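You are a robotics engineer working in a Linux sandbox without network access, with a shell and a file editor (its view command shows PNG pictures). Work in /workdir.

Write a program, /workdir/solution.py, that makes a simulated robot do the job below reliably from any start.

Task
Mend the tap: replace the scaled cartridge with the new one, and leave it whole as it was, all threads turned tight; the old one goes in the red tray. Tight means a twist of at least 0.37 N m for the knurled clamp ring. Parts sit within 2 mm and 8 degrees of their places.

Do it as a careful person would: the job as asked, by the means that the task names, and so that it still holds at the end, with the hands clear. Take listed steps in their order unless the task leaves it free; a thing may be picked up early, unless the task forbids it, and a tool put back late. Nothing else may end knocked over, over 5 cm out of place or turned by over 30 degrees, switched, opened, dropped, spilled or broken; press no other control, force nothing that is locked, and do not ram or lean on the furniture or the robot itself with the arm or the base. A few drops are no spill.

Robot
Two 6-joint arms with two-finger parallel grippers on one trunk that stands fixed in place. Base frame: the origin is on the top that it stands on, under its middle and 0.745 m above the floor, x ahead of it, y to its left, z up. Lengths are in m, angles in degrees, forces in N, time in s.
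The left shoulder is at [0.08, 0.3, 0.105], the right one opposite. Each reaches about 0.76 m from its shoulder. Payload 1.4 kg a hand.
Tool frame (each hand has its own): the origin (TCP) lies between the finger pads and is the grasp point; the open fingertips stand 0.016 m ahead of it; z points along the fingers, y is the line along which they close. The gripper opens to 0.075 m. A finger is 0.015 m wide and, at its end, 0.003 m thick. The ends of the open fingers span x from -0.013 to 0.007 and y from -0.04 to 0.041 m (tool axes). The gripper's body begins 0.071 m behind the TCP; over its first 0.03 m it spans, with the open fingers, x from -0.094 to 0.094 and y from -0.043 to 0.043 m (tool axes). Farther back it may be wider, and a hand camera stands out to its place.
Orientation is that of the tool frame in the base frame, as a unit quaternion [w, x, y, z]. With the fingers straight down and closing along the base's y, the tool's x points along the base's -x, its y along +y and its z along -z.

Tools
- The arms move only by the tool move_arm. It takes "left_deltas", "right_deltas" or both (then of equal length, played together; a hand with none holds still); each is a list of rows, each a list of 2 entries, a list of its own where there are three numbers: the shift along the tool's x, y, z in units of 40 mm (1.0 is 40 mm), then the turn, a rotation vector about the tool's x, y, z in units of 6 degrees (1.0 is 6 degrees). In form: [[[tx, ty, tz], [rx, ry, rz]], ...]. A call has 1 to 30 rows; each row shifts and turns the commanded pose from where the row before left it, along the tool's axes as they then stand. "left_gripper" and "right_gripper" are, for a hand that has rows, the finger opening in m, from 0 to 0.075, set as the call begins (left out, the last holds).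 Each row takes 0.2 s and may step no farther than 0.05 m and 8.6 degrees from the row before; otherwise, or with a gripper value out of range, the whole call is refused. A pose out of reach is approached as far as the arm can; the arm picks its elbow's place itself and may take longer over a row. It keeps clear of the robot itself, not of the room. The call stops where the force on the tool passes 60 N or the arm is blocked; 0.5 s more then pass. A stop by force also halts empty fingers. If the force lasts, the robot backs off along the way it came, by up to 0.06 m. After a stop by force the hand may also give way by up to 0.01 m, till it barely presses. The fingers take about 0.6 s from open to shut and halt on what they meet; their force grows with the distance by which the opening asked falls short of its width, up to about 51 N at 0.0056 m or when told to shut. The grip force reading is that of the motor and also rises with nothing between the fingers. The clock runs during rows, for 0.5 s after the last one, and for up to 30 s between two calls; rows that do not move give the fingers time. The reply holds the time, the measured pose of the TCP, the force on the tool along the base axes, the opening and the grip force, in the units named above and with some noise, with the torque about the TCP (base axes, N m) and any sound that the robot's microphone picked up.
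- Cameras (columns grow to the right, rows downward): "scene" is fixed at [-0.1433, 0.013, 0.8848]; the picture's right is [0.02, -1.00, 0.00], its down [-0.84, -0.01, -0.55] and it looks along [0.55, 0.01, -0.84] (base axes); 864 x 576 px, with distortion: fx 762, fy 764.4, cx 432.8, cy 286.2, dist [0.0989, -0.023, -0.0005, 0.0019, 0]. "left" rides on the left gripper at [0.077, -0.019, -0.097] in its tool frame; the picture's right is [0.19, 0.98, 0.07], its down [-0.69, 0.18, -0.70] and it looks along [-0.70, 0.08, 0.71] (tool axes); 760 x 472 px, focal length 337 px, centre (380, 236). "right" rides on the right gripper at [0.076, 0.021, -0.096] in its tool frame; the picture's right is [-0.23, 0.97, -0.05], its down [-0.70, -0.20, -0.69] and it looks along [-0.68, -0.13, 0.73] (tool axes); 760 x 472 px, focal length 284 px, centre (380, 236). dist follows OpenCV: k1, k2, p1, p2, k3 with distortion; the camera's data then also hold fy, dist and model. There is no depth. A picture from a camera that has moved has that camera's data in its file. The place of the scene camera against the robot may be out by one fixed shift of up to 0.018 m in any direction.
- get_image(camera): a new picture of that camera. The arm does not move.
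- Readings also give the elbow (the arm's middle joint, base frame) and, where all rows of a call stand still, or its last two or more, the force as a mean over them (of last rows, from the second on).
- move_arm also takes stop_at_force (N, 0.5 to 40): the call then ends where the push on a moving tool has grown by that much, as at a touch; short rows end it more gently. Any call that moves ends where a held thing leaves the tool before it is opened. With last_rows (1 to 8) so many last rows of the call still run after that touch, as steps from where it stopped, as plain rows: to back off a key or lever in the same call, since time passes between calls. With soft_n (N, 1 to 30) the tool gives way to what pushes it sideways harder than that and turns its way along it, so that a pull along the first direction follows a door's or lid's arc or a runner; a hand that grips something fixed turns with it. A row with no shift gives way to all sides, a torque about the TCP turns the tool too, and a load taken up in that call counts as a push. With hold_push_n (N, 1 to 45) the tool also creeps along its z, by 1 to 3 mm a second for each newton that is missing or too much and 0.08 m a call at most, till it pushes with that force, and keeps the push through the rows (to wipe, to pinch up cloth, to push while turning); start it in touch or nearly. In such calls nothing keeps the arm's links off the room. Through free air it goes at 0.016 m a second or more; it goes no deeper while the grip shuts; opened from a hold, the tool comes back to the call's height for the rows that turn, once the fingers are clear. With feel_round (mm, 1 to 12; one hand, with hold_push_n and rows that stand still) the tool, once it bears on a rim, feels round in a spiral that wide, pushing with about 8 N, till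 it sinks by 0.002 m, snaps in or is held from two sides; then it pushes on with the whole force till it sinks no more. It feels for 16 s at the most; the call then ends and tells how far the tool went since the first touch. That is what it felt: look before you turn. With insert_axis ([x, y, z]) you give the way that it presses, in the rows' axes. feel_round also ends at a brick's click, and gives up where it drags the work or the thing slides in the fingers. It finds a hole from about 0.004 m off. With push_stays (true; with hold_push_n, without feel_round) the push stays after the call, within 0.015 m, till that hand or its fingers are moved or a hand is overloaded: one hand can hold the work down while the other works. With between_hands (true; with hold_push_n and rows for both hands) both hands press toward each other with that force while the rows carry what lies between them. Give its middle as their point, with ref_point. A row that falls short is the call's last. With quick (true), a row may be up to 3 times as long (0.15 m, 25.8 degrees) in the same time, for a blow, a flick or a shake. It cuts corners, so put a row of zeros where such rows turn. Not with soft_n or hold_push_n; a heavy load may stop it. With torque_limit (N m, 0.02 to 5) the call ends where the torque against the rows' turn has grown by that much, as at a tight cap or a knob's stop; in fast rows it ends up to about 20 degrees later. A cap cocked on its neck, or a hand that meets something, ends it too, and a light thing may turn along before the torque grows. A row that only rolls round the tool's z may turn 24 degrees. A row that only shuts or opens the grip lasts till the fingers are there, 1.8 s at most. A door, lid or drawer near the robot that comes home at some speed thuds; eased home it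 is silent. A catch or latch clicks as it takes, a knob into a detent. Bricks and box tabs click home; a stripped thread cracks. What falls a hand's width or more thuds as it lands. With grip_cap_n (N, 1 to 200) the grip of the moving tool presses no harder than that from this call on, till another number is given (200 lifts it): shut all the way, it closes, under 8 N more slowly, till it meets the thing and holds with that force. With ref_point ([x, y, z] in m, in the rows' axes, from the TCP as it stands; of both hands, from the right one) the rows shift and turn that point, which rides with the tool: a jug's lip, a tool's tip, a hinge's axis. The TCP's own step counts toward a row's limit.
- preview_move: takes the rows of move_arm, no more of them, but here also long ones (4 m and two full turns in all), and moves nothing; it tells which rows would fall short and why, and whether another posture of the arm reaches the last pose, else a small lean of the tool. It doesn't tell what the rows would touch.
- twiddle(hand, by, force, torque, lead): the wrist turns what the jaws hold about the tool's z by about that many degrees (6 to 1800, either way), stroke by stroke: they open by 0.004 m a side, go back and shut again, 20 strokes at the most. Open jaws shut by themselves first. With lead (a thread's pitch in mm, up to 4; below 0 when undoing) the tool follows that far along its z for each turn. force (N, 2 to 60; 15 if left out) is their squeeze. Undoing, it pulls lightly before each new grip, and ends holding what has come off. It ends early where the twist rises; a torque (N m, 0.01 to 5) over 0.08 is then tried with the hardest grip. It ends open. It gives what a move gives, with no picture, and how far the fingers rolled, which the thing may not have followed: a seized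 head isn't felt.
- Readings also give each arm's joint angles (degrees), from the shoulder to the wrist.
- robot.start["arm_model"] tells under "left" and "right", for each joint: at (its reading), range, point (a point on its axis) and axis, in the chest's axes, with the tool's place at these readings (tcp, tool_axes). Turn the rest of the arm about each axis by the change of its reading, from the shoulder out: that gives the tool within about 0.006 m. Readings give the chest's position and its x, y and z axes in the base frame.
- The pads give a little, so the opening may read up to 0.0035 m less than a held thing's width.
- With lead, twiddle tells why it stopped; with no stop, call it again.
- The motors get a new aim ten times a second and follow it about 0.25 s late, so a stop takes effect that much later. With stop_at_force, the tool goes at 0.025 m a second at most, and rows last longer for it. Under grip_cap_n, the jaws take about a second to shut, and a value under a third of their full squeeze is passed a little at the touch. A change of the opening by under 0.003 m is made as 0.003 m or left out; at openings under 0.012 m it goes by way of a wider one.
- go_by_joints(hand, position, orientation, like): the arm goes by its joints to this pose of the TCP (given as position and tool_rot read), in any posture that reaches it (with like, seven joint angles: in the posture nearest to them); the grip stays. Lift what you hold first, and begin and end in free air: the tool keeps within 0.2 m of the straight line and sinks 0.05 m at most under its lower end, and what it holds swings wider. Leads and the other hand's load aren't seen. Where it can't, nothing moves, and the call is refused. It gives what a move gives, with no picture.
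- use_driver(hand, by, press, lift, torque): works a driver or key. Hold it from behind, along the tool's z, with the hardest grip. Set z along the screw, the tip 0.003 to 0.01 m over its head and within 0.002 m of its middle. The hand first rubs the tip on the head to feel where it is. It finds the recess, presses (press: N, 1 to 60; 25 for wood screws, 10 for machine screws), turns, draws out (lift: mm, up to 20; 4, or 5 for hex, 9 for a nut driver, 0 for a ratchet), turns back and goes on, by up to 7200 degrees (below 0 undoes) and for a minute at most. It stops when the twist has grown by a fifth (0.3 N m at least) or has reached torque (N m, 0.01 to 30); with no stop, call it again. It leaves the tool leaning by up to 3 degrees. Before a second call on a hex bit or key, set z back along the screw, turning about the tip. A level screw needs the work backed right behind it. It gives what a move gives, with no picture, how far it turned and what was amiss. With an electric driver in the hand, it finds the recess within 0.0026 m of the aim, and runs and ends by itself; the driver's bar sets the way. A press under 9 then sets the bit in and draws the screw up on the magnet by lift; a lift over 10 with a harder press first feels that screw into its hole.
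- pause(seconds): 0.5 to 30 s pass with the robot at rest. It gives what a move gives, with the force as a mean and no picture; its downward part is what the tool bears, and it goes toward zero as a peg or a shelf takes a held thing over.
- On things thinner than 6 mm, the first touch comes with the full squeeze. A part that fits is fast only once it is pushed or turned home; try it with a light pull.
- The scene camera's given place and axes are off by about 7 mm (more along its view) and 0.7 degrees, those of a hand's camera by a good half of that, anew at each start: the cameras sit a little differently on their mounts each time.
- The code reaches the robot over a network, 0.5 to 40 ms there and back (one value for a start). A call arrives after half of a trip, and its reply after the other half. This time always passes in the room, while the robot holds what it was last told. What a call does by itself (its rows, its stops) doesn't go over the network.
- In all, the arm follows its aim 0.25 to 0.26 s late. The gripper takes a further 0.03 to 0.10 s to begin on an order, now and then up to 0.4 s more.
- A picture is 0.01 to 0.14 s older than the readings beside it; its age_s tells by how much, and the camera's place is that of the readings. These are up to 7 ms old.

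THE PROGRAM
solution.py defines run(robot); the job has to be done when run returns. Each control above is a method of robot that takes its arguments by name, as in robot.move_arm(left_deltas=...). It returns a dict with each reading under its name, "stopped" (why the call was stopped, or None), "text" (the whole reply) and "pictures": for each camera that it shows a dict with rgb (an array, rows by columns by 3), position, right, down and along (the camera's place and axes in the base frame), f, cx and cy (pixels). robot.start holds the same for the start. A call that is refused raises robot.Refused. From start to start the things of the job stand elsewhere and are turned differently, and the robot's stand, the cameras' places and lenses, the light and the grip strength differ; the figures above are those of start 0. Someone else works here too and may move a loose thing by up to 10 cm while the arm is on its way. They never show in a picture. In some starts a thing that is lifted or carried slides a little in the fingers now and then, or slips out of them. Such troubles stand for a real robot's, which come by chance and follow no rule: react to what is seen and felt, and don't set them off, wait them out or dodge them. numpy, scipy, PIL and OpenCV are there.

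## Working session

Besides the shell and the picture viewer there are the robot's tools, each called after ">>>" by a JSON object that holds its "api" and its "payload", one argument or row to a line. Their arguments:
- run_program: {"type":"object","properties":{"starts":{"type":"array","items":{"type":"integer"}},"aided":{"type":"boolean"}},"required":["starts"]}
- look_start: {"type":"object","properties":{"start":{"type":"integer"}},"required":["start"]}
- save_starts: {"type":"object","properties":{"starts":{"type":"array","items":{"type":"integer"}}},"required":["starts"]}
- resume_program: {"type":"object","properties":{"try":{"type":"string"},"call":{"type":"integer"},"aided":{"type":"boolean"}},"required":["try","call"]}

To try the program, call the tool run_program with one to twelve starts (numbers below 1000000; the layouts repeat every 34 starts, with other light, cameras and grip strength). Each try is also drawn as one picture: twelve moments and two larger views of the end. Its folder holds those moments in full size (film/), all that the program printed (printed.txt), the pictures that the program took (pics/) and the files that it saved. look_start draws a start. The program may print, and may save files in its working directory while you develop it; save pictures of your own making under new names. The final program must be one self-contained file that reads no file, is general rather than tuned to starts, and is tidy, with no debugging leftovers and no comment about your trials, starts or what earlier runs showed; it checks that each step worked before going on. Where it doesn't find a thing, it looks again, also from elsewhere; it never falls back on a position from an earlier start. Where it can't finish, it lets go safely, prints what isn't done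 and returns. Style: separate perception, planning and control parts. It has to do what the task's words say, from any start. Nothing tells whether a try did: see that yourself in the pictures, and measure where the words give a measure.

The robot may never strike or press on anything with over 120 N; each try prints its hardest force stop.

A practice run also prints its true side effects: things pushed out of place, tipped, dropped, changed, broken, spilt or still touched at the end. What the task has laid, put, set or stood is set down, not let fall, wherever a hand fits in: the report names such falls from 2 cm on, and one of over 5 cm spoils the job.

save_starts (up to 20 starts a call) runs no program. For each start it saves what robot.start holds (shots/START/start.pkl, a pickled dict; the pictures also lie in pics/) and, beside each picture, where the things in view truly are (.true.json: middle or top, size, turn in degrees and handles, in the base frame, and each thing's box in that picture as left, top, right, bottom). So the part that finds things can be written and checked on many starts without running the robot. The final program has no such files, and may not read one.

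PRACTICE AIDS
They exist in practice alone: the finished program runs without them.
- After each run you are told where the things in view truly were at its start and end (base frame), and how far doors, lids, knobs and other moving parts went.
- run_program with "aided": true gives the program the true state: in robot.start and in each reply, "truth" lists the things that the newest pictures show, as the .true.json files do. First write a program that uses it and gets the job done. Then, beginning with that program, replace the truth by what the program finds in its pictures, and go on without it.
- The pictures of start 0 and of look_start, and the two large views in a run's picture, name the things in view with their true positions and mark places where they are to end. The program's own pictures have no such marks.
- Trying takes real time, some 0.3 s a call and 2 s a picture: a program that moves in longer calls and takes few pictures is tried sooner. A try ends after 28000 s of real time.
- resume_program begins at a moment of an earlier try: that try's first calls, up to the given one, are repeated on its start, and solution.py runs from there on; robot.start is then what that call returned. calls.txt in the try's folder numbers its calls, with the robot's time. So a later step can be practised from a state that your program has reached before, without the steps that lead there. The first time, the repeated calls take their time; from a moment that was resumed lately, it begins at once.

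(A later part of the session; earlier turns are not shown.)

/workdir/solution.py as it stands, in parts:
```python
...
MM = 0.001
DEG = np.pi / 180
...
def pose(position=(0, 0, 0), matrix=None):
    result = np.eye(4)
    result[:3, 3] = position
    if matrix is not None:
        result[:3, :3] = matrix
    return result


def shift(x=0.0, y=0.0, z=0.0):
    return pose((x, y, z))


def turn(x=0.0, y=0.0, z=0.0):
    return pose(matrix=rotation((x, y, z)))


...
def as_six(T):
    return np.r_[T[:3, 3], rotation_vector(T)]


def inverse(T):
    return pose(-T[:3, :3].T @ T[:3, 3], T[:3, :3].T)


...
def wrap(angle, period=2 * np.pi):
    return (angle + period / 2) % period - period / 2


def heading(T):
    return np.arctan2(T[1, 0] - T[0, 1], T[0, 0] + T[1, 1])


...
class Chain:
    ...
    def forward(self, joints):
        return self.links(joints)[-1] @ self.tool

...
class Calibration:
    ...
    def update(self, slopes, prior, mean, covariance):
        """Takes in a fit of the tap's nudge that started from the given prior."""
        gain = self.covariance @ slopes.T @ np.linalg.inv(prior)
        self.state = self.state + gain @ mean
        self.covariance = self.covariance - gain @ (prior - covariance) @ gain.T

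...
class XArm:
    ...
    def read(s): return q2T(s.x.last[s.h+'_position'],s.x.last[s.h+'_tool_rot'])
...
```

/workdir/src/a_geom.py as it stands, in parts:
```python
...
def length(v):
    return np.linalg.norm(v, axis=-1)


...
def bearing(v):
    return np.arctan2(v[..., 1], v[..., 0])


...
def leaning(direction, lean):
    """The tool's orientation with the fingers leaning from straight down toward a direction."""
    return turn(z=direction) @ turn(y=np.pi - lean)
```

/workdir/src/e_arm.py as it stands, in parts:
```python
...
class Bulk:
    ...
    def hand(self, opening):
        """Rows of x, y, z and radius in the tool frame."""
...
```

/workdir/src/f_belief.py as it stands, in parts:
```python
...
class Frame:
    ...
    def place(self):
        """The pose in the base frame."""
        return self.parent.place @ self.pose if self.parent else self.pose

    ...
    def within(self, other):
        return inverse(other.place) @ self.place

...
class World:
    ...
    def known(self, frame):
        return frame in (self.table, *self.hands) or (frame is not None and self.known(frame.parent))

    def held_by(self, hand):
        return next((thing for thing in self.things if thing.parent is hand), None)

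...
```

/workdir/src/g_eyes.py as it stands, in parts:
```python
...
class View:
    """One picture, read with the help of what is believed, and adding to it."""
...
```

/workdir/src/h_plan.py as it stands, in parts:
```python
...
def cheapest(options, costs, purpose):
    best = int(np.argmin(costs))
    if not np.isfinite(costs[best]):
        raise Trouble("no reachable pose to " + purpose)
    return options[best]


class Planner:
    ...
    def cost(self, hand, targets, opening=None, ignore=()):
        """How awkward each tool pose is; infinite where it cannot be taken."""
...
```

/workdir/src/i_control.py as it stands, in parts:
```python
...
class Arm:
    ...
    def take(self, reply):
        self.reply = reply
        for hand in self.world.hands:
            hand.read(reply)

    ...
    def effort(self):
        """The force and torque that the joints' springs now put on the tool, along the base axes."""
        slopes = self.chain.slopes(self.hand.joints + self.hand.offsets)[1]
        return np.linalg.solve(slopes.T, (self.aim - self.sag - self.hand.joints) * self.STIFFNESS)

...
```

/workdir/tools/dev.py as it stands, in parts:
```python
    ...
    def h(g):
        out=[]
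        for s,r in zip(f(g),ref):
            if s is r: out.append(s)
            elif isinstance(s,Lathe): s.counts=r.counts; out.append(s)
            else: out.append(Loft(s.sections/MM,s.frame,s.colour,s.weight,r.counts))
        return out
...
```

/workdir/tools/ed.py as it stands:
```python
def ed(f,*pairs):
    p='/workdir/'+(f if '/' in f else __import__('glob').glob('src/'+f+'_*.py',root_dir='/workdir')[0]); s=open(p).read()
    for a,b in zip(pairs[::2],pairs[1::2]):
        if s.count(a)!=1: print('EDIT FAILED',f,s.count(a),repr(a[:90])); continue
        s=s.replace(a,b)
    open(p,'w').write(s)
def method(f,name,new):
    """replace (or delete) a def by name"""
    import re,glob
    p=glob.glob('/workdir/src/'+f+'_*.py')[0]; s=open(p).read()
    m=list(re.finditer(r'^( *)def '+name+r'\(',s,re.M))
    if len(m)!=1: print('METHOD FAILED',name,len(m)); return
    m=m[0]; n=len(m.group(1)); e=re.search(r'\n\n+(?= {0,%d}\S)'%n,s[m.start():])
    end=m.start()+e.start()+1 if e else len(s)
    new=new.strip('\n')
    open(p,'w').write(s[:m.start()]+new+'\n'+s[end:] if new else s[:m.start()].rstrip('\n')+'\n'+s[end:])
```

```bash
cd /workdir && cat > tools/snap.py <<'E'


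# ---------------- development only: state snapshots ----------------
def snapshot(world):
    F=world.filter.frames
    return dict(cov=world.filter.covariance.copy(),frames=[dict(pose=f.pose.copy(),parent=F.index(f.parent) if f.parent else None,
        **{k:(np.copy(getattr(f,k)) if isinstance(getattr(f,k),np.ndarray) else getattr(f,k)) for k in ('seated','errors','joints','opening') if hasattr(f,k)}) for f in F])
def restore(world,s):
    F=world.filter.frames; n=len(s['cov']); world.filter.covariance[:n,:n]=s['cov']
    for f,d in zip(F,s['frames']):
        for k,v in d.items(): setattr(f,k,(F[v] if v is not None else None) if k=='parent' else (np.copy(v) if isinstance(v,np.ndarray) else v))
TRUE_NAMES={'tap':'spare basin mixer','grey tray':'grey spares tray','red tray':'red tray','old cartridge':'scaled cartridge','new cartridge':'new cartridge','clamp ring':'clamp ring','dome':'dome cover','lever':'mixer lever','leaflet':'mixer leaflet'}
TRUE_OFFS={'spare basin mixer':32,'new cartridge':1.7,'scaled cartridge':1.7,'mixer lever':33.4}
def true_place(tr,name):
    for t in tr or []:
        if TRUE_NAMES.get(name,name) in t['name'] and 'foot_top_z' in t:
            return shift(*t['centre'][:2],t['foot_top_z'][0])@turn(z=t['yaw']*DEG)@shift(y=TRUE_OFFS.get(t['name'],0)*MM)
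def f1(v,n=1): return '['+' '.join('%.*f'%(n,x) for x in np.ravel(v))+']'
def six(T,n=1):
    s=as_six(T); return f1(np.r_[s[:3]*1000,s[3:]/DEG],n)
E
cat > tools/debug.py <<'E'
import pickle, time, traceback, base64, zlib, functools
class D:
    calls=0; clock=0; depth=0; out=None; truth=None; job=None; looks=None; cpu=0; fits=[]
def say(*a):
    D.out.write('%4d %5.0f '%(D.calls,D.clock)+'  '*D.depth+' '.join(str(x) for x in a)+'\n'); D.out.flush()
class Proxy:
    def __init__(s,robot,start): s.r=robot; s.Refused=robot.Refused; s.start=start
    def __getattr__(s,name):
        def call(**k):
            D.calls+=1
            try: r=getattr(s.r,name)(**k)
            except s.r.Refused as e:
                say('!! REFUSED',name,str(e)[:200]); raise
            D.clock=r.get('clock',D.clock)
            if r.get('truth'): D.truth=r['truth']
            if name=='get_image':
                c=k['camera']; p=dict(r['pictures'][c]); p['png']=cv2.imencode('.png',np.asarray(p.pop('rgb'),np.uint8))[1]
                pickle.dump(dict(call=D.calls,cam=c,pic=p,state=snapshot(D.job.world),truth=r.get('truth')),D.looks); D.looks.flush()
            else:
                side=k.get('hand') or ('left' if 'left_deltas' in k else 'right')
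                odd=[l for l in r['text'].split('\n') if l.strip() and not l.startswith(('clock','left','right','chest'))]
                say('.',name[:4],side[0],len(k.get(side+'_deltas',[])),{a:b for a,b in k.items() if a not in ('hand','position','orientation','like') and 'deltas' not in a} or '',
                    f1(np.array(r[side+'_position'])*1000),'w%.1f'%(r[side+'_gripper_width']*1000),'g%.0f'%r[side+'_finger_force'],'F',f1(r[side+'_wrist_force'],0),'Tz%.2f'%r[side+'_wrist_torque'][2],
                    ('!! '+str(r['stopped'])) if r['stopped'] else '',('## '+' | '.join(odd)[:250]) if odd else '')
            return r
        return call
def nm(a):
    return getattr(a,'name',None) or getattr(a,'side',None) or getattr(a,'__name__',None) or ('%.4g'%a if isinstance(a,(int,float)) else a if isinstance(a,str) else '_')
def dump():
    j=D.job
    pickle.dump(dict(world=snapshot(j.world),start=D.start,arms=[{k:v for k,v in vars(a).items() if isinstance(v,(np.ndarray,float,int,bool))} for a in j.arms],
       job={k:v for k,v in vars(j).items() if isinstance(v,(str,float,int,bool,type(None),np.ndarray,set))},calls=D.calls),open('state_%d.pkl'%D.calls,'wb'))
def traced(cls,name):
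    f=getattr(cls,name)
    @functools.wraps(f)
    def g(self,*a,**k):
        if name in ('attempt','screw_on_ring','line_up','push_home','tighten_ring','fetch'): dump()
        say('>'+name,*[nm(x) for x in a]); D.depth+=1
        try: return f(self,*a,**k)
        except Trouble as e:
            if not getattr(e,'said',0): say('!! TROUBLE',type(e).__name__,e); e.said=1
            raise
        finally: D.depth-=1
    setattr(cls,name,g)
for c_ in Job.__mro__[:-1]:
    for n_,f_ in list(vars(c_).items()):
        if callable(f_) and not n_.startswith('_') and n_ not in ('view','look','rise_of','ring_grip','ring_arc','steps','travel','look_from_both_sides','direction_of_hand'): traced(c_,n_)
_best_fit=best_fit
def best_fit(*a,**k):
    f=_best_fit(*a,**k); D.fits=D.fits[-3:]+[f]; return f
_follow=View.follow
def follow(self,thing,*a,**k):
    w=self.world; D.fits=[]; cam=[n for n,c in w.cameras.items() if c is self.camera][0]; before=thing.within(self.camera)
    r=_follow(self,thing,*a,**k); extra=''
    if thing.parent in w.hands: extra+=' held'+six(thing.pose@turn(z=bearing(-inverse(thing.pose)[:3,0]))@turn(y=np.pi))
    if thing is not w.tap and w.known(w.tap) and length(thing.within(w.tap)[:2,3])<0.02:
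        extra+=' ontap'+six(shift(z=-thing.model.seat)@thing.within(w.tap)@turn(z=0 if thing.model.period else -heading(thing.within(w.tap))))
        A,B=true_place(D.truth,'tap'),true_place(D.truth,thing.name)
        if A is not None and B is not None: extra+=' TRUE'+six(shift(z=-thing.model.seat)@inverse(A)@B,0)
    else:
        B=true_place(D.truth,thing.name)
        if B is not None and thing.parent not in w.hands: extra+=' err'+f1(np.r_[(thing.position-B[:3,3])*1000,wrap(heading(thing.place)-heading(B),thing.model.period or 1e-9)/DEG],0)
    say('see',cam[0],thing.name,r,'/'.join('%.2f'%f.support for f in D.fits),'n%d'%(D.fits[0].count if D.fits else 0),'d'+six(inverse(before)@thing.within(self.camera)),extra); return r
View.follow=follow
_search=View.search
def search(self,thing,*a,**k):
    r=_search(self,thing,*a,**k); say('search',[n for n,c in self.world.cameras.items() if c is self.camera][0],thing.name,'%.2f'%r[0],six(r[1],0) if r[1] is not None else ''); return r
View.search=search
_key=View.key_scores
def key_scores(self,part,h):
    s=_key(self,part,h); b=h[np.argmax(s)]; B=true_place(D.truth,part.name)
    say('key %.0f'%(b/DEG),'%.1f'%s.max(),'next %.1f'%s[np.abs(wrap(h-b))>25*DEG].max(),'true %.0f'%(heading(B)/DEG%360) if B is not None else ''); return s
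View.key_scores=key_scores
_bear=Arm.bear
def bear(self,way,*a,**k):
    try: return _bear(self,way,*a,**k)
    finally:
        w=self.world; h=w.held_by(self.hand); e=self.effort()
        say('  bear',{x:round(y,2) for x,y in k.items() if x in ('up','twist')},'eff',f1(e[:3]),f1(e[3:],2),'miss',six(pose(matrix=self.hand.place[:3,:3])@inverse(self.chain.forward(way[-1]))@self.chain.forward(self.hand.joints)@pose(matrix=self.hand.place[:3,:3].T)),
            ('ontap'+six(shift(z=-h.model.seat)@h.within(w.tap)@turn(z=0 if h.model.period else -heading(h.within(w.tap))))) if h and length(h.within(w.tap)[:2,3])<0.02 else '')
Arm.bear=bear
_init=Job.__init__
def init(self,robot):
    _init(self,robot); D.job=self
    if RESUME:
        restore(self.world,RESUME['world']); vars(self).update(RESUME['job'])
        for a,d in zip(self.arms,RESUME['arms']): vars(a).update(d); a.take(robot.r.start)
Job.__init__=init
_steps=Job.steps
def steps(self):
    s=_steps(self)
    return (eval(FIRST,globals(),dict(j=self,w=self.world)) if FIRST else [])+s[SKIP:LAST]
Job.steps=steps
_run=run
def run(robot):
    global RESUME
    RESUME=pickle.loads(zlib.decompress(base64.b64decode(RESUME))) if isinstance(RESUME,str) else RESUME
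    D.out=open('say.txt','w'); D.looks=open('looks.pkl','wb'); D.calls=RESUME['calls'] if RESUME else 0; D.truth=robot.start.get('truth')
    start=RESUME['start'] if RESUME else robot.start
    D.start=dict(start,pictures={c:dict(p,rgb=np.zeros((4,4,3),np.uint8)) for c,p in start['pictures'].items()})
    pickle.dump(start,D.looks); t0=time.process_time()
    try: _run(Proxy(robot,start))
    except Exception: say('!! CRASH',traceback.format_exc()); print(traceback.format_exc()[-500:])
    dump(); say('END cpu %.0f'%(time.process_time()-t0))
E
cat > mk.sh <<'E'
#!/bin/bash
# mk.sh            debug build      | mk.sh final
# mk.sh STATE.pkl SKIP [LAST] [FIRST-expr]   resume build
cd /workdir
if [ "$1" = final ]; then cat src/[a-j]_*.py > solution.py; python3 -m py_compile solution.py; exit; fi
cat src/[a-j]_*.py tools/snap.py tools/debug.py > solution.py
python3 - "$@" <<'P' >> solution.py
import sys,base64,zlib
a=sys.argv[1:]+['']*4
print('RESUME=%r'%(base64.b64encode(zlib.compress(open(a[0],'rb').read())).decode() if a[0] else None))
print('SKIP=%s; LAST=%s; FIRST=%r'%(a[1] or 0,a[2] or None,a[3]))
P
python3 -m py_compile solution.py
E
python3 - <<'E'
exec(open('tools/ed.py').read())
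method('h','viewpoint','''
    def viewpoint(self, hand, point, distance, leans=(0, 12, 24), ignore=(), directions=lambda angle: 0 * angle):
        """A tool pose whose camera sees a point past the fingertips. directions gives a cost for each direction."""
        ray = np.array([-np.sin(22 * DEG), 0, np.cos(22 * DEG)])
        angles, leans, shares = (np.array(list(itertools.product(range(0, 360, 15), leans, (1, 0.8)))) * [DEG, DEG, 1]).T
        options = np.array([pose(point) @ leaning(angle, lean) @ pose(-hand.camera.pose[:3, 3] - share * distance * ray)
                            for angle, lean, share in zip(angles, leans, shares)])
        sights = point - (options[:, None, :3, :3] @ ray) * np.linspace(0.03, distance, 10)[:, None]
        blocked = np.clip(1 - self.gap(sights, ignore).min(1) / 0.02, 0, 2)
        return cheapest(options, self.cost(hand, options, OPEN) + 3 * blocked + directions(angles) - 4 * shares,
                        "look from")
''')
E
export OMP_NUM_THREADS=1 OPENBLAS_NUM_THREADS=1; python3 tools/t_plan.py "[0,2,3,4,5,6]"; ./mk.sh
```

```text
0 hold 29/52/51 lev -3/22 >r37 -7/22 dom -3/22 >r38 5/22 stroke 16:-85..85 cla 0/16 >r44 22/16 old 6/22 c0.0 off0 >r36 -13/22 new r30 75/22 >6/22 >-13/22 >-13/22 >-3/22 minclr 12 18 5s
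2 hold 29/46/52 lev -4/22 >r27 -17/22 dom -4/22 >r27 50/22 stroke 16:-85..85 cla 0/16 >r26 -61/16 old 5/22 c0.0 off0 >r47 7/22 new r16 23/14 >5/14 >15/14 >25/14 >-4/22 minclr 13 17 5s
3 hold 29/46/53 lev 13/22 >r30 -10/22 dom -6/22 >r30 -56/22 stroke 16:-85..85 cla 0/16 >r21 -74/16 old 33/22 c0.0 off0 >r48 4/22 new r18 -20/14 >32/14 >3/22 >3/22 >13/22 minclr 13 17 4s
4 hold 20/46/54 lev 2/22 >r37 -6/22 dom 2/22 >r37 -35/22 stroke 22:-75..75 cla 0/22 >r44 -7/22 old 12/22 c0.0 off0 >r47 6/22 new r30 -6/22 >12/22 >2/22 >2/22 >2/22 minclr 12 18 5s
5 hold 20/46/64 lev 5/22 >r29 -16/22 dom -4/22 >r27 -53/22 stroke 16:-85..85 cla 0/16 >r20 41/16 old 25/22 c0.0 off0 >r40 1/22 new r13 54/22 REGRIP >25/22 >25/14 >25/14 >5/22 minclr 13 17 5s
6 hold 29/46/49 lev 43/22 >r31 -20/22 dom 3/22 >r27 -89/22 stroke 16:-85..85 cla 0/16 >r25 63/16 old -26/22 c0.0 off0 >r42 -3/22 new r18 43/22 REGRIP >-26/14 >-36/22 >3/22 >43/14 minclr 5 18 5s
```

>>> {"api": "run_program", "payload": {
  "starts": [0,2,3,4],
  "aided": true
}}

```text
start 0: the program ran to its end; ended at 229 s after 153 calls; force stops 0; side effects: none; picture: runs/017_start0/film.png
truly, at the start (base frame, m): spare basin mixer middle [0.307, 0.074, 0.055], turned -125.0 degrees; new cartridge middle [0.359, 0.284, 0.033], turned -17.0 degrees; dome cover middle [0.333, 0.056, 0.115], turned -125.0 degrees; mixer lever middle [0.306, 0.075, 0.152], turned -125.0 degrees; lever plug middle [0.333, 0.056, 0.162], turned -125.0 degrees; red tray top [0.148, -0.054, -0.001], turned -131.0 degrees; grey spares tray middle [0.431, 0.299, 0.001], turned -123.0 degrees; orange t-shirt middle [0.337, -0.19, 0.017], its own corners (two of the hem, then the upper outer ends) [[0.39, -0.205, -0.002], [0.33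, -0.192, -0.004], [0.352, -0.121, -0.004], [0.296, -0.306, -0.004]], the middle of its top edge [0.279, -0.187, -0.003], 22% lying open; mixer leaflet middle [0.59, 0.073, 0.127], turned -128.0 degrees; red tray middle [0.148, -0.054, 0.009], turned -131.0 degrees
truly, at the end (base frame, m): spare basin mixer middle [0.307, 0.074, 0.055], turned -125.0 degrees; new cartridge middle [0.359, 0.285, 0.033], turned -16.0 degrees; knurled clamp ring middle [0.5, 0.306, 0.007], turned 104.0 degrees; dome cover middle [0.439, 0.262, 0.015], turned -80.0 degrees; mixer lever middle [0.38, 0.351, 0.016], turned -60.0 degrees; lever plug middle [0.408, 0.368, 0.025], turned -60.0 degrees; scaled cartridge middle [0.164, -0.05, 0.033], turned 178.0 degrees; red tray top [0.148, -0.054, -0.001], turned -131.0 degrees; grey spares tray middle [0.431, 0.3, 0.001], turned -123.0 degrees; orange t-shirt middle [0.337, -0.19, 0.017], its own corners (two of the hem, then the upper outer ends) [[0.39, -0.205, -0.002], [0.33, -0.192, -0.004], [0.352, -0.121, -0.004], [0.296, -0.306, -0.004]], the middle of its top edge [0.28, -0.187, -0.003], 22% lying open; mixer leaflet middle [0.597, 0.081, 0.127], turned -128.0 degrees; red tray middle [0.148, -0.054, 0.009], turned -131.0 degrees
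Stopped: the fingers did not get hold of the new cartridge
Not done: fit the new cartridge; screw the clamp ring tight; put on the dome; put on the lever

start 2: the program ran to its end; ended at 264 s after 152 calls; force stops 0; side effects: none; picture: runs/017_start2/film.png
truly, at the start (base frame, m): spare basin mixer middle [0.334, 0.132, 0.051], turned -115.0 degrees; new cartridge middle [0.219, 0.317, 0.029], turned -60.0 degrees; dome cover middle [0.363, 0.118, 0.111], turned -115.0 degrees; mixer lever middle [0.333, 0.133, 0.148], turned -115.0 degrees; lever plug middle [0.363, 0.118, 0.158], turned -115.0 degrees; mixer leaflet middle [0.544, 0.254, 0.123], turned -84.0 degrees; grey spares tray middle [0.271, 0.372, -0.003], turned -77.0 degrees; red tray middle [0.316, -0.099, 0.005], turned -74.0 degrees; orange t-shirt middle [0.534, -0.066, 0.013], its own corners (two of the hem, then the upper outer ends) [[0.583, -0.041, -0.006], [0.53, -0.072, -0.008], [0.498, -0.006, -0.008], [0.583, -0.179, -0.008]], the middle of its top edge [0.49, -0.103, -0.007], 22% lying open
truly, at the end (base frame, m): spare basin mixer middle [0.334, 0.133, 0.051], turned -115.0 degrees; new cartridge middle [0.219, 0.317, 0.029], turned -60.0 degrees; knurled clamp ring middle [0.363, 0.119, 0.113], turned -12.0 degrees; dome cover middle [0.307, 0.338, 0.011], turned -179.0 degrees; mixer lever middle [0.286, 0.39, 0.012], turned -77.0 degrees; lever plug middle [0.318, 0.397, 0.021], turned -77.0 degrees; scaled cartridge middle [0.362, 0.12, 0.111], turned -115.0 degrees; red tray top [0.316, -0.099, -0.005], turned -74.0 degrees; grey spares tray middle [0.271, 0.372, -0.003], turned -77.0 degrees; mixer leaflet middle [0.544, 0.254, 0.123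], turned -84.0 degrees; red tray middle [0.316, -0.099, 0.005], turned -74.0 degrees; orange t-shirt middle [0.534, -0.066, 0.013], its own corners (two of the hem, then the upper outer ends) [[0.583, -0.041, -0.006], [0.53, -0.072, -0.008], [0.498, -0.006, -0.008], [0.583, -0.179, -0.008]], the middle of its top edge [0.49, -0.103, -0.007], 22% lying open
Stopped: the clamp ring does not come off
Not done: unscrew the clamp ring; pull out the old cartridge; put the old cartridge in the red tray; fit the new cartridge; screw the clamp ring tight; put on the dome; put on the lever

start 3: the program ran to its end; ended at 271 s after 157 calls; force stops 0; side effects: none; picture: runs/017_start3/film.png
truly, at the start (base frame, m): spare basin mixer middle [0.36, 0.126, 0.053], turned -84.0 degrees; new cartridge middle [0.24, 0.309, 0.031], turned -108.0 degrees; dome cover middle [0.392, 0.129, 0.114], turned -84.0 degrees; mixer lever middle [0.359, 0.126, 0.15], turned -84.0 degrees; lever plug middle [0.392, 0.129, 0.16], turned -84.0 degrees; red tray top [0.342, -0.089, -0.003], turned -94.0 degrees; grey spares tray middle [0.301, 0.375, -0.001], turned -87.0 degrees; mixer leaflet middle [0.589, 0.242, 0.126], turned -90.0 degrees; red tray middle [0.342, -0.089, 0.007], turned -94.0 degrees; orange t-shirt middle [0.559, -0.079, 0.015], its own corners (two of the hem, then the upper outer ends) [[0.61, -0.057, -0.004], [0.555, -0.085, -0.005], [0.528, -0.016, -0.006], [0.6, -0.195, -0.005]], the middle of its top edge [0.513, -0.113, -0.005], 22% lying open
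truly, at the end (base frame, m): spare basin mixer middle [0.36, 0.126, 0.053], turned -84.0 degrees; new cartridge middle [0.241, 0.314, 0.031], turned -108.0 degrees; knurled clamp ring middle [0.392, 0.129, 0.116], turned -173.0 degrees; dome cover middle [0.359, 0.341, 0.014], turned -100.0 degrees; mixer lever middle [0.309, 0.394, 0.014], turned -60.0 degrees; lever plug middle [0.338, 0.411, 0.024], turned -60.0 degrees; scaled cartridge middle [0.39, 0.129, 0.113], turned -84.0 degrees; red tray top [0.342, -0.089, -0.003], turned -94.0 degrees; grey spares tray middle [0.301, 0.381, -0.001], turned -87.0 degrees; mixer leaflet middle [0.589, 0.242, 0.126], turned -90.0 degrees; red tray middle [0.342, -0.089, 0.007], turned -94.0 degrees; orange t-shirt middle [0.559, -0.079, 0.015], its own corners (two of the hem, then the upper outer ends) [[0.61, -0.057, -0.004], [0.555, -0.085, -0.005], [0.528, -0.016, -0.006], [0.6, -0.195, -0.005]], the middle of its top edge [0.513, -0.113, -0.005], 22% lying open
Stopped: the clamp ring does not come off
Not done: unscrew the clamp ring; pull out the old cartridge; put the old cartridge in the red tray; fit the new cartridge; screw the clamp ring tight; put on the dome; put on the lever

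start 4: the program ran to its end; ended at 432 s after 313 calls; force stops 0; side effects: none; picture: runs/017_start4/film.png
truly, at the start (base frame, m): spare basin mixer middle [0.257, 0.004, 0.056], turned -133.0 degrees; new cartridge middle [0.331, 0.178, 0.034], turned -121.0 degrees; dome cover middle [0.28, -0.018, 0.117], turned -133.0 degrees; mixer lever middle [0.256, 0.005, 0.153], turned -133.0 degrees; lever plug middle [0.28, -0.018, 0.163], turned -133.0 degrees; red tray top [0.17, -0.161, 0.0], turned -142.0 degrees; orange t-shirt middle [0.307, -0.302, 0.018], its own corners (two of the hem, then the upper outer ends) [[0.36, -0.319, -0.001], [0.3, -0.304, -0.002], [0.324, -0.235, -0.003], [0.262, -0.417, -0.002]], the middle of its top edge [0.25, -0.298, -0.002], 22% lying open; grey spares tray middle [0.412, 0.184, 0.002], turned -110.0 degrees; red tray middle [0.17, -0.161, 0.01], turned -142.0 degrees; mixer leaflet middle [0.551, -0.08, 0.129], turned -134.0 degrees
truly, at the end (base frame, m): spare basin mixer middle [0.257, 0.004, 0.056], turned -134.0 degrees; new cartridge middle [0.279, -0.017, 0.116], turned -134.0 degrees; knurled clamp ring middle [0.28, -0.018, 0.118], turned -7.0 degrees; dome cover middle [0.411, 0.139, 0.017], turned -140.0 degrees; mixer lever middle [0.389, 0.217, 0.017], turned -101.0 degrees; lever plug middle [0.421, 0.211, 0.027], turned -101.0 degrees; scaled cartridge middle [0.169, -0.157, 0.034], turned -161.0 degrees; red tray top [0.17, -0.161, 0.0], turned -142.0 degrees; orange t-shirt middle [0.307, -0.302, 0.018], its own corners (two of the hem, then the upper outer ends) [[0.36, -0.319, -0.001], [0.3, -0.304, -0.002], [0.324, -0.235, -0.003], [0.262, -0.417, -0.002]],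 the middle of its top edge [0.25, -0.298, -0.002], 22% lying open; grey spares tray middle [0.412, 0.184, 0.002], turned -110.0 degrees; red tray middle [0.17, -0.161, 0.01], turned -142.0 degrees; mixer leaflet middle [0.551, -0.08, 0.129], turned -134.0 degrees
Stopped: the clamp ring does not sit in its place
Not done: screw the clamp ring tight; put on the dome; put on the lever
```

```bash
cd /workdir; head -130 runs/017_start0/say.txt | cut -c1-190
```

```text
   0     0 >attempt survey
   0     0   >survey
   0     0     >spot tap _ _ 1
   0     0       search scene tap 0.63 [333 69 0 -0 -0 -125]
   0     0       see s tap True 0.63/0.62 n979 d[-7.9 7.7 -16.2 -0.0 0.1 0.0]  err[5 14 1 -0]
   0     0     >spot red tray _ _ 1
   0     0       search scene red tray 0.68 [147 -40 -4 0 0 49]
   0     0       see s red tray True 0.69/0.69 n242 d[-0.6 -1.2 -0.2 -0.0 -0.0 -0.0]  err[-1 13 1 0]
   0     0     >spot new cartridge _ _ 1
   0     0       search scene new cartridge 0.60 [364 304 -4 0 0 -16]
   0     0       see s new cartridge True 0.60/0.60 n363 d[2.7 1.3 -2.7 -0.1 -0.0 -0.4]  err[7 20 -3 1]
   0     0     >clear_view
   0     0       >stop_helping
   1     8       . move r 5  [295.2 -385.4 199.9] w75.0 g0 F [0 0 0] Tz-0.03  
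   2    10       . move l 5  [295.3 385.1 198.9] w75.0 g0 F [2 -0 2] Tz-0.05  
   2    10     >seek grey tray _ 0.2
   2    10       >spot grey tray _ _ 0.2
   3    10         search scene grey tray 0.71 [427 320 -4 0 0 57]
   3    10         see s grey tray True 0.71/0.71 n306 d[2.1 -7.1 -0.0 -0.0 -0.0 -0.0]  err[2 19 1 0]
   4    12     . move l 8  [244.9 148.9 229.5] w75.0 g0 F [-0 0 -3] Tz-0.06  
   5    12     see l tap True 0.56/0.55 n849 d[27.4 33.5 24.2 4.8 -2.3 2.6]  err[-1 5 -1 1]
   5    12     see l new cartridge True 0.56/0.56 n325 d[-5.2 -2.9 -3.1 -0.4 -0.3 1.9]  err[-6 5 -7 2]
   5    12     see l grey tray True 0.79/0.79 n190 d[-1.4 7.6 0.1 0.0 0.0 -0.5]  err[-15 8 -3 -0]
   5    12     see l red tray True 0.80/0.81 n34 d[1.4 3.5 -0.8 -0.1 -0.1 1.9]  err[-11 2 -3 2]
   6    17     . move r 10  [258.2 -45.0 228.0] w75.0 g0 F [2 1 1] Tz0.03  
   7    17     see r tap True 0.57/0.57 n944 d[-20.9 17.4 12.7 4.0 2.3 1.3]  err[-4 4 -3 0]
   7    17     see r new cartridge True 0.54/0.54 n254 d[2.6 1.7 -0.8 0.1 -0.0 -0.7]  err[-8 8 -8 1]
   7    17     see r grey tray True 0.88/0.88 n201 d[0.1 -3.6 -0.8 0.0 0.1 0.1]  err[-14 10 -3 0]
   7    17     see r red tray None  n0 d[0.0 0.0 0.0 -0.0 -0.0 0.0]  err[-13 6 -3 2]
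   7    17 >attempt take_off lever
   7    17   >take_off lever
   7    17     >hold_tap
   8    20       . move r 9 {'right_gripper': 0.0} [329.6 -43.8 82.5] w0.0 g34 F [-1 -0 1] Tz-0.08  
   9    20       see r tap True 0.49/0.49 n819 d[-0.6 -3.7 -1.5 0.5 -0.2 -0.1]  err[-7 7 -4 0]
  10    23       . move r 6  [329.6 8.9 33.8] w0.0 g34 F [1 -1 2] Tz0.03  
  11    23       see r tap True 0.42/0.42 n662 d[-0.8 -2.5 0.7 0.3 0.5 0.4]  err[-8 7 -4 0]
  12    25       . move r 6  [333.0 19.3 26.9] w0.0 g34 F [-2 -2 4] Tz-0.21  
  12    25         bear {} eff [-1.8 4.2 -6.6] [0.50 -0.59 -0.87] miss [3.0 0.2 9.5 1.4 -0.1 0.0] 
  13    27       . move r 6  [329.9 20.3 22.7] w0.0 g34 F [-1 -1 16] Tz-0.15  
  13    27         bear {'up': -22.0} eff [6.4 2.3 -4.5] [-7.59 1.55 2.27] miss [-3.5 1.1 -3.9 3.1 -1.0 1.9] 
  13    27     >grasp left lever _
  14    28       . move l 4 {'left_gripper': 0.075} [316.9 62.2 209.3] w75.0 g0 F [-2 2 -1] Tz0.03  
  15    28       see l tap True 0.54/0.56 n412 d[4.3 -3.6 0.1 -0.2 0.0 -0.5]  err[-7 7 -4 0]
  16    30       . move l 4 {'left_gripper': 0.062} [329.4 40.9 180.0] w61.9 g0 F [-0 -1 1] Tz-0.01  
  17    30       see l tap True 0.51/0.50 n378 d[0.7 -1.3 -0.2 -0.0 0.1 -0.2]  err[-7 7 -4 0]
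  18    32       . move l 2  [329.2 40.9 162.7] w61.9 g0 F [1 -1 1] Tz0.00  
  18    32       >close_on left lever
  19    33         . move l 1 {'grip_cap_n': 200, 'left_gripper': 0.0} [328.5 39.7 162.5] w36.9 g51 F [2 -1 1] Tz-0.05  
  19    33     >pull_off lever
  20    34       . move l 2  [328.7 39.6 163.0] w36.9 g52 F [-2 3 -6] Tz0.03  
  20    34         bear {'up': 4.0} eff [-3.7 2.7 0.4] [-0.87 -1.17 0.02] miss [0.2 -0.2 0.5 0.0 0.0 -0.0] ontap[1.1 0.0 0.5 -0.0 -0.0 -0.0]
  21    35       . move l 1  [328.8 39.8 163.4] w36.9 g51 F [1 2 -6] Tz0.02  
  21    35         bear {'up': 7.0} eff [-2.5 1.5 4.8] [-0.49 -0.74 0.01] miss [0.3 0.0 0.4 -0.0 -0.1 0.0] ontap[0.9 0.0 0.9 0.1 -0.0 -0.0]
  22    36       . move l 1  [329.2 39.9 164.2] w36.9 g51 F [-1 0 -10] Tz0.04  
  22    36         bear {'up': 10.0} eff [2.0 -2.6 12.2] [0.80 0.69 -0.00] miss [0.7 0.1 0.8 -0.1 -0.2 0.0] ontap[0.6 0.3 1.6 0.2 0.0 -0.0]
  23    37       . move l 2  [329.4 39.7 164.6] w36.9 g51 F [-1 4 -15] Tz-0.09  
  23    37         bear {'up': 13.0} eff [-1.0 0.6 11.9] [-0.34 -0.17 -0.05] miss [0.9 -0.1 0.4 0.2 -0.1 0.2] ontap[0.6 0.5 2.1 -0.1 0.2 0.2]
  24    38       . move l 2  [329.4 39.7 165.6] w36.9 g51 F [4 -2 -13] Tz0.05  
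  24    38         bear {'up': 16.0} eff [-4.7 3.7 11.1] [-1.30 -1.37 -0.03] miss [0.9 -0.2 0.9 0.1 -0.1 0.0] ontap[0.6 0.6 3.1 0.1 0.1 -0.0]
  25    39       . move l 2  [336.4 31.9 216.1] w36.9 g51 F [1 -0 -2] Tz0.04  ## heard: pop
  25    39         bear {'up': 19.0} eff [-6.4 6.0 -7.4] [-2.28 -2.27 -0.03] miss [3.6 -7.3 51.1 -6.2 -6.5 -0.4] ontap[3.3 15.7 50.9 9.0 -1.0 -0.1]
  26    40       . move l 3  [326.2 40.6 210.9] w36.9 g50 F [-2 3 -6] Tz-0.01  
  27    40       see l tap True 0.71/0.55 n58 d[-1.7 1.9 -2.5 -0.1 0.2 0.1]  err[-8 7 -4 0]
  27    40       see l lever True 0.41/0.42 n200 d[-0.1 0.8 0.3 1.8 -0.0 0.2]  held[6.2 0.2 14.2 -0.3 20.0 -0.0] ontap[3.2 -2.7 51.6 1.3 -0.5 -0.2] TRUE[1 -2 49 0 0 0]
  27    40     >park left lever
  27    40       >set_down left lever _ grey tray
  28    44         . move l 11  [416.1 369.3 64.6] w36.9 g51 F [2 1 -0] Tz0.00  
  29    44         see l grey tray True 0.79/0.79 n104 d[-0.4 4.9 -2.0 0.4 0.2 0.6]  err[-18 12 -4 1]
  29    44         see l lever True 0.49/0.49 n204 d[-0.1 -0.1 -0.1 -0.2 0.2 0.2]  held[6.3 0.3 14.3 -0.4 20.2 -0.1]
  30    46         . move l 4  [411.5 373.5 27.7] w36.9 g51 F [-1 -1 1] Tz0.01  
  31    47         . move l 4  [411.9 372.3 23.5] w36.9 g52 F [-0 -1 6] Tz0.02  
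  31    47           bear {} eff [-1.8 -0.9 -9.5] [0.55 -1.73 -0.01] miss [-0.5 -0.3 6.5 -0.1 0.1 0.1] 
  32    48         . move l 1 {'grip_cap_n': 200, 'left_gripper': 0.056999999999999995} [415.1 370.3 24.6] w56.9 g0 F [-0 0 3] Tz0.04  
  33    49         . move l 4  [416.3 369.4 49.8] w56.9 g0 F [-1 0 -3] Tz0.01  
  34    51         . move l 4  [393.0 361.6 73.5] w56.9 g0 F [2 1 -0] Tz-0.05  
  35    51         see l lever True 0.53/0.53 n213 d[-0.3 0.1 -0.1 -0.0 0.5 -0.6]  err[-21 8 -4 0]
  35    51 >attempt take_off dome
  35    51   >take_off dome
  35    51     >hold_tap
  35    51     >grasp left dome _
  36    54       . move l 11 {'left_gripper': 0.075} [314.5 61.1 173.4] w74.8 g0 F [-0 -1 2] Tz0.05  
  37    54       see l tap True 0.51/0.51 n511 d[4.6 -0.3 2.7 0.4 -0.5 -0.0]  err[-9 7 -4 0]
  38    56       . move l 4 {'left_gripper': 0.075} [329.6 40.1 147.3] w74.8 g0 F [-2 2 -1] Tz-0.02  
  39    56       see l tap True 0.47/0.47 n437 d[0.1 -0.6 0.2 0.1 -0.0 0.3]  err[-10 8 -4 0]
  40    57       . move l 2  [329.2 39.6 131.4] w74.8 g0 F [0 0 1] Tz0.00  
  40    57       >close_on left dome
  41    59         . move l 1 {'grip_cap_n': 200, 'left_gripper': 0.0} [328.9 39.5 130.9] w55.5 g51 F [0 -0 2] Tz0.00  
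  41    59     >pull_off dome
  42    60       . move l 2  [328.9 38.9 134.4] w55.5 g51 F [-0 -1 0] Tz0.02  ## heard: pop
  42    60         bear {'up': 4.0} eff [1.3 -0.8 1.6] [-0.04 0.23 -0.06] miss [0.1 -0.9 3.4 -0.4 -0.5 0.0] ontap[1.0 0.6 3.4 0.6 -0.1 0.0]
  43    60       . move l 1  [329.2 39.5 139.9] w55.5 g51 F [2 -2 -0] Tz0.01  
  43    60         bear {'up': 4.0} eff [1.9 -0.7 1.8] [-0.02 0.32 -0.09] miss [0.5 -0.6 5.7 -0.4 -0.5 0.0] ontap[0.4 0.7 8.9 0.6 -0.1 0.0]
  44    61       . move l 1  [329.5 39.7 145.3] w55.5 g51 F [-1 1 -2] Tz0.01  
  44    61         bear {'up': 4.0} eff [1.1 -0.4 1.5] [-0.10 0.13 -0.07] miss [0.9 -0.5 5.6 -0.4 -0.5 0.0] ontap[0.2 1.0 14.3 0.6 -0.2 -0.0]
  45    62       . move l 1  [329.5 39.8 151.3] w55.5 g51 F [-1 0 -1] Tz0.01  
  45    62         bear {'up': 4.0} eff [-0.1 0.6 0.1] [-0.43 -0.25 -0.06] miss [1.1 -0.6 6.2 -0.4 -0.5 0.0] ontap[0.2 1.1 20.4 0.6 -0.2 -0.0]
  46    63       . move l 1  [331.4 38.2 159.3] w55.6 g51 F [-2 1 -1] Tz0.01  
  46    63         bear {'up': 4.0} eff [-0.7 0.8 0.2] [-0.26 -0.20 -0.03] miss [3.0 -2.5 8.0 -1.0 -1.0 -0.0] ontap[0.5 4.2 28.1 1.4 -0.3 0.0]
  47    64       . move l 3  [326.7 41.5 195.5] w55.6 g51 F [-3 2 -3] Tz-0.01  
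  48    64       see l tap True 0.55/0.55 n293 d[0.4 0.1 0.6 0.1 -0.0 -0.0]  err[-10 8 -4 0]
  48    64       see l dome True 0.53/0.53 n170 d[-0.2 -0.8 0.1 0.8 -0.1 -0.0]  held[9.4 0.1 18.1 -0.0 21.2 -0.0] ontap[0.3 -1.6 64.6 0.9 -0.3 -0.0] TRUE[0 -3 64 0 0 0]
  48    64     >park left dome
  48    64       >set_down left dome _ grey tray
  49    67         . move l 10  [443.8 256.9 75.3] w55.6 g51 F [0 1 0] Tz-0.02  
  50    67         see l grey tray True 0.90/0.90 n74 d[-1.1 3.1 -1.6 0.4 0.2 0.3]  err[-19 13 -4 1]
  50    67         see l dome True 0.60/0.60 n170 d[0.0 -0.1 0.1 0.1 -0.1 0.0]  held[9.5 0.0 18.0 0.0 21.1 0.0]
  51    69         . move l 4  [442.7 259.3 33.8] w55.6 g51 F [1 -1 0] Tz0.01  
  52    70         . move l 4  [442.6 258.7 27.5] w55.6 g51 F [1 1 4] Tz-0.02  
  52    70           bear {} eff [-2.5 -0.3 -6.2] [0.12 -1.48 0.06] miss [-0.2 -0.8 3.9 -0.2 0.1 -0.1] 
  53    72         . move l 1 {'grip_cap_n': 200, 'left_gripper': 0.075} [443.3 258.6 24.5] w74.5 g0 F [2 0 4] Tz-0.05  
  54    73         . move l 3  [442.7 258.8 46.0] w74.5 g0 F [-0 1 -1] Tz-0.03  
  55    74         . move l 4  [416.4 258.7 67.6] w74.5 g0 F [4 -0 1] Tz-0.05  
  56    74         see l dome True 0.62/0.61 n171 d[0.8 0.2 -0.4 0.0 0.3 -0.1]  err[-19 10 -4 -0]
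  56    74 >attempt take_off clamp ring
  56    74   >take_off clamp ring
  56    74     >hold_tap
  56    74     >unscrew_ring
  56    74       >reach_ring 1.356 0.2793 -1.388e-17
  57    77         . move l 9 {'left_gripper': 0.075} [313.7 60.3 176.4] w74.5 g0 F [2 -2 2] Tz0.03  
  58    77         see l tap True 0.58/0.58 n634 d[2.3 0.4 2.3 0.3 -0.3 -0.0]  err[-10 8 -4 0]
  59    79         . move l 4  [329.9 39.1 145.2] w74.5 g0 F [-1 1 -0] Tz0.01  
  59    79       >grip_ring 1.356 -0.1278 0.2793 -1.388e-17
  60    82         . move l 12  [326.3 41.9 131.2] w74.5 g0 F [-1 2 -1] Tz0.06  
  61    82         see l tap True 0.52/0.52 n520 d[3.6 -0.6 0.1 -0.0 -0.6 -0.3]  err[-11 7 -4 0]
  61    82         see l clamp ring True 0.49/0.50 n160 d[-0.9 0.0 0.0 0.0 -0.1 0.1]  ontap[-0.1 0.0 -0.4 0.0 0.2 -0.0] TRUE[-0 -0 0 0 0 -52]
  62    84         . move l 1 {'grip_cap_n': 200, 'left_gripper': 0.0} [326.2 42.5 131.2] w48.6 g51 F [-1 -0 -0] Tz0.04  
  63    89       . move l 22  [332.2 41.9 132.9] w48.6 g51 F [-1 1 -0] Tz-0.07  
  63    89         bear {} eff [2.8 -2.6 1.7] [0.65 0.79 0.18] miss [-0.8 -0.4 1.0 0.1 -0.2 -0.4] 
  64    90       . move l 1 {'grip_cap_n': 200, 'left_gripper': 0.067} [332.4 41.7 133.0] w66.6 g0 F [-0 1 -0] Tz-0.05  
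  64    90       >grip_ring 2.839 -0.1278 0.2793 0.0007083
```

```bash
cd /workdir && cat > tools/s.sh <<'E'
#!/bin/bash
# s.sh RUN FROM TO [grep]
awk -v a=${2:-0} -v b=${3:-99999} '$1>=a && $1<=b' /workdir/runs/$1/say.txt | grep -E -- "${4:-.}" | sed -E "s/ +/ /g; s/\{'grip_cap_n': 200, /{/; s/'(left|right)_gripper': ([0-9.]{1,5})[0-9]*/\2/; s/^ ?([0-9]+) [0-9]+ /\1 /; s/-0\.0 /0 /g; s/ 0\.0 / 0 /g; s/\. move //; s/ True / /" | cut -c1-${W:-170}
E
chmod +x tools/s.sh; tools/s.sh 017_start2 55 110 'ring True|22 |bear|##|!!' | head -50; echo; tools/s.sh 017_start3 120 160 'ring True| 22 |bear|##|!!' | head -24
```

```text
62 see l clamp ring 0.61/0.62 n158 d[-1.2 0 -1.0 0 -0.1 0.1] ontap[-0.2 0 -1.4 0 0.3 -0.0] TRUE[-0 -0 -0 -0 -0 -132]
64 l 22 [363.9 122.5 118.9] w49.0 g50 F [-1 2 -4] Tz-0.06 
64 bear {} eff [4.3 -3.9 4.7] [0.98 1.45 0.26] miss [1.1 0.5 -1.4 0.2 -0.2 -0.0] 
66 l 22 [363.3 117.5 119.4] w66.9 g0 F [-2 -0 -1] Tz0.05 
67 see l clamp ring 0.60/0.62 n157 d[-1.0 0 -1.1 0 0.1 0.1] ontap[-0.2 0 -0.6 0 0.3 0.0] TRUE[-0 -0 -0 0 0 38]
69 l 22 [365.0 122.8 120.4] w49.1 g50 F [-3 2 -0] Tz-0.09 
69 bear {} eff [2.0 -2.4 2.8] [0.72 0.86 0.22] miss [2.0 -0.9 -0.2 -0.1 -0.4 -0.1] 
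71 l 22 [362.8 116.1 121.0] w67.1 g0 F [-1 1 -0] Tz0.02 
72 see l clamp ring 0.59/0.61 n157 d[-0.6 -0.1 -0.9 0 0.3 0.1] ontap[-0.1 0 0.3 0 0.4 -0.0] TRUE[-0 -0 1 -0 -0 -153]
74 l 22 [364.1 122.6 121.3] w49.0 g50 F [-4 3 -0] Tz-0.08 
74 bear {} eff [4.3 -3.1 4.1] [0.75 1.54 0.32] miss [1.4 -0.7 -0.3 0.3 -0.6 -0.5] 
75 bear {'up': 4.0} eff [2.9 -2.7 6.2] [0.71 0.86 0.17] miss [0.3 -0.2 0.5 -0.1 -0.2 -0.0] 
78 l 22 [363.8 117.7 121.1] w67.0 g0 F [-2 1 -0] Tz0.03 
79 see l clamp ring 0.60/0.61 n158 d[-0.6 0 -1.0 0 0.2 0.1] ontap[-0.1 0 1.0 0 0.4 -0.0] TRUE[-0 -0 2 0 0 17]
81 l 22 [363.6 122.0 121.8] w49.0 g50 F [-5 3 -2] Tz-0.05 
81 bear {} eff [6.1 -3.2 5.2] [0.88 1.96 0.34] miss [0.4 -1.8 -0.5 0.2 -0.6 -0.6] 
82 bear {'up': 4.0} eff [3.5 -3.3 6.9] [0.91 1.06 0.24] miss [0.4 -0.4 0.5 -0.1 -0.2 -0.1] 
85 l 22 [364.0 117.6 122.6] w67.0 g0 F [-2 2 -2] Tz0.02 
86 see l clamp ring 0.59/0.60 n157 d[-0.5 0 -0.9 0 0.3 0.1] ontap[-0.1 0 1.8 0 0.3 0.0] TRUE[0 0 3 -0 -0 -174]
90 l 22 [364.2 123.2 122.2] w49.2 g50 F [0 0 2] Tz-0.08 
90 bear {} eff [7.5 -5.9 6.9] [1.51 2.48 0.46] miss [1.5 -0.3 -0.2 0.1 -0.7 -0.4] 
91 bear {'up': 4.0} eff [1.4 -0.8 5.1] [0.23 0.50 0.12] miss [0.4 -1.0 0.2 0.1 -0.2 -0.3] 
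94 l 22 [363.0 116.9 123.3] w67.2 g0 F [-0 0 -1] Tz0.01 
95 see l clamp ring 0.59/0.60 n157 d[-0.2 -0.1 -0.6 0.1 0.3 0.0] ontap[-0.1 0 2.4 0.1 0.3 -0.0] TRUE[0 0 3 0 0 -4]
97 l 22 [364.5 122.6 123.8] w48.6 g50 F [-1 1 0] Tz-0.03 
97 bear {} eff [8.5 -7.4 7.4] [2.08 2.74 0.57] miss [1.6 -1.1 1.5 -0.5 -0.9 -0.5] 
98 bear {'up': 4.0} eff [-0.5 -0.4 2.8] [0.10 -0.20 -0.00] miss [0.4 -0.1 1.8 -0.1 -0.1 0.1] 
101 l 22 [362.6 118.6 122.4] w66.5 g0 F [-2 -0 -1] Tz0.04 
102 see l clamp ring 0.59/0.60 n157 d[-0.2 -0.1 -0.6 0 0.3 0.0] ontap[-0.1 0 2.4 0 0.3 -0.0] TRUE[0 0 3 0 0 166]
105 l 22 [364.5 122.4 123.3] w49.3 g50 F [-2 1 -0] Tz-0.03 
105 bear {} eff [0.5 -0.6 0.6] [0.26 0.29 0.10] miss [1.6 -1.6 0.9 -0.2 -0.4 -0.1] 
106 bear {'up': 4.0} eff [2.4 -2.2 5.1] [0.59 0.65 0.11] miss [0.0 -0.4 1.7 -0.2 -0.2 0.1] 
109 l 22 [364.0 117.2 122.3] w67.3 g0 F [-2 1 -0] Tz0.02 
110 see l clamp ring 0.57/0.58 n157 d[-0.3 0.3 -0.5 -0.1 0.3 0.1] ontap[-0.1 0.1 2.7 0 0.4 -0.0] TRUE[0 0 3 0 0 -24]

123 see l clamp ring 0.63/0.63 n158 d[0 0.1 0.1 0.1 0.1 0.0] ontap[0 0.1 3.2 0.1 0.1 0.0] TRUE[0 0 4 0 0 -6]
126 bear {} eff [6.3 -4.9 5.0] [1.52 1.74 0.36] miss [-0.4 -0.9 -0.1 -0.5 0.1 -0.2] 
127 bear {'up': 4.0} eff [-2.8 0.3 0.4] [-0.01 -0.91 -0.04] miss [0.6 0.2 3.5 -0.4 -0.1 0.1] 
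131 see l clamp ring 0.60/0.60 n158 d[0.2 0.1 -0.1 0 0.1 -0.0] ontap[0.0 0 3.2 0.1 0 -0.0] TRUE[0 0 4 0 0 154]
134 bear {} eff [2.7 -1.5 1.8] [0.65 0.61 0.20] miss [-1.6 -2.1 0 -0.3 0.4 -0.6] 
135 bear {'up': 4.0} eff [-0.8 0.1 1.9] [0.02 -0.34 0.00] miss [-0.1 -0.6 2.9 -0.2 -0.1 -0.1] 
139 see l clamp ring 0.61/0.61 n156 d[0.1 -0.1 0 0.1 0.1 -0.0] ontap[0.0 0 3.2 0 0.1 0.0] TRUE[0 0 4 0 0 -48]
141 bear {} eff [9.7 -6.0 6.9] [1.70 2.75 0.50] miss [-0.9 -1.3 0.8 -0.3 -0.3 -0.6] 
142 bear {'up': 4.0} eff [-3.9 2.0 -0.8] [-0.53 -1.26 -0.13] miss [0.1 -0.4 3.4 -0.1 0 -0.1] 
146 see l clamp ring 0.60/0.60 n157 d[0.2 0 0 0.1 0.1 -0.0] ontap[0.0 0 3.3 0 0.1 0.0] TRUE[0 0 4 0 0 113]
150 bear {} eff [0.9 -0.3 1.0] [0.19 0.26 0.10] miss [-0.5 -1.6 -0.9 0 0.2 -0.4] 
151 bear {'up': 4.0} eff [-0.8 0.2 1.4] [-0.06 -0.38 -0.05] miss [0 -0.2 3.6 -0.2 -0.2 0.1] 
153 !! TROUBLE Trouble the clamp ring does not come off
```

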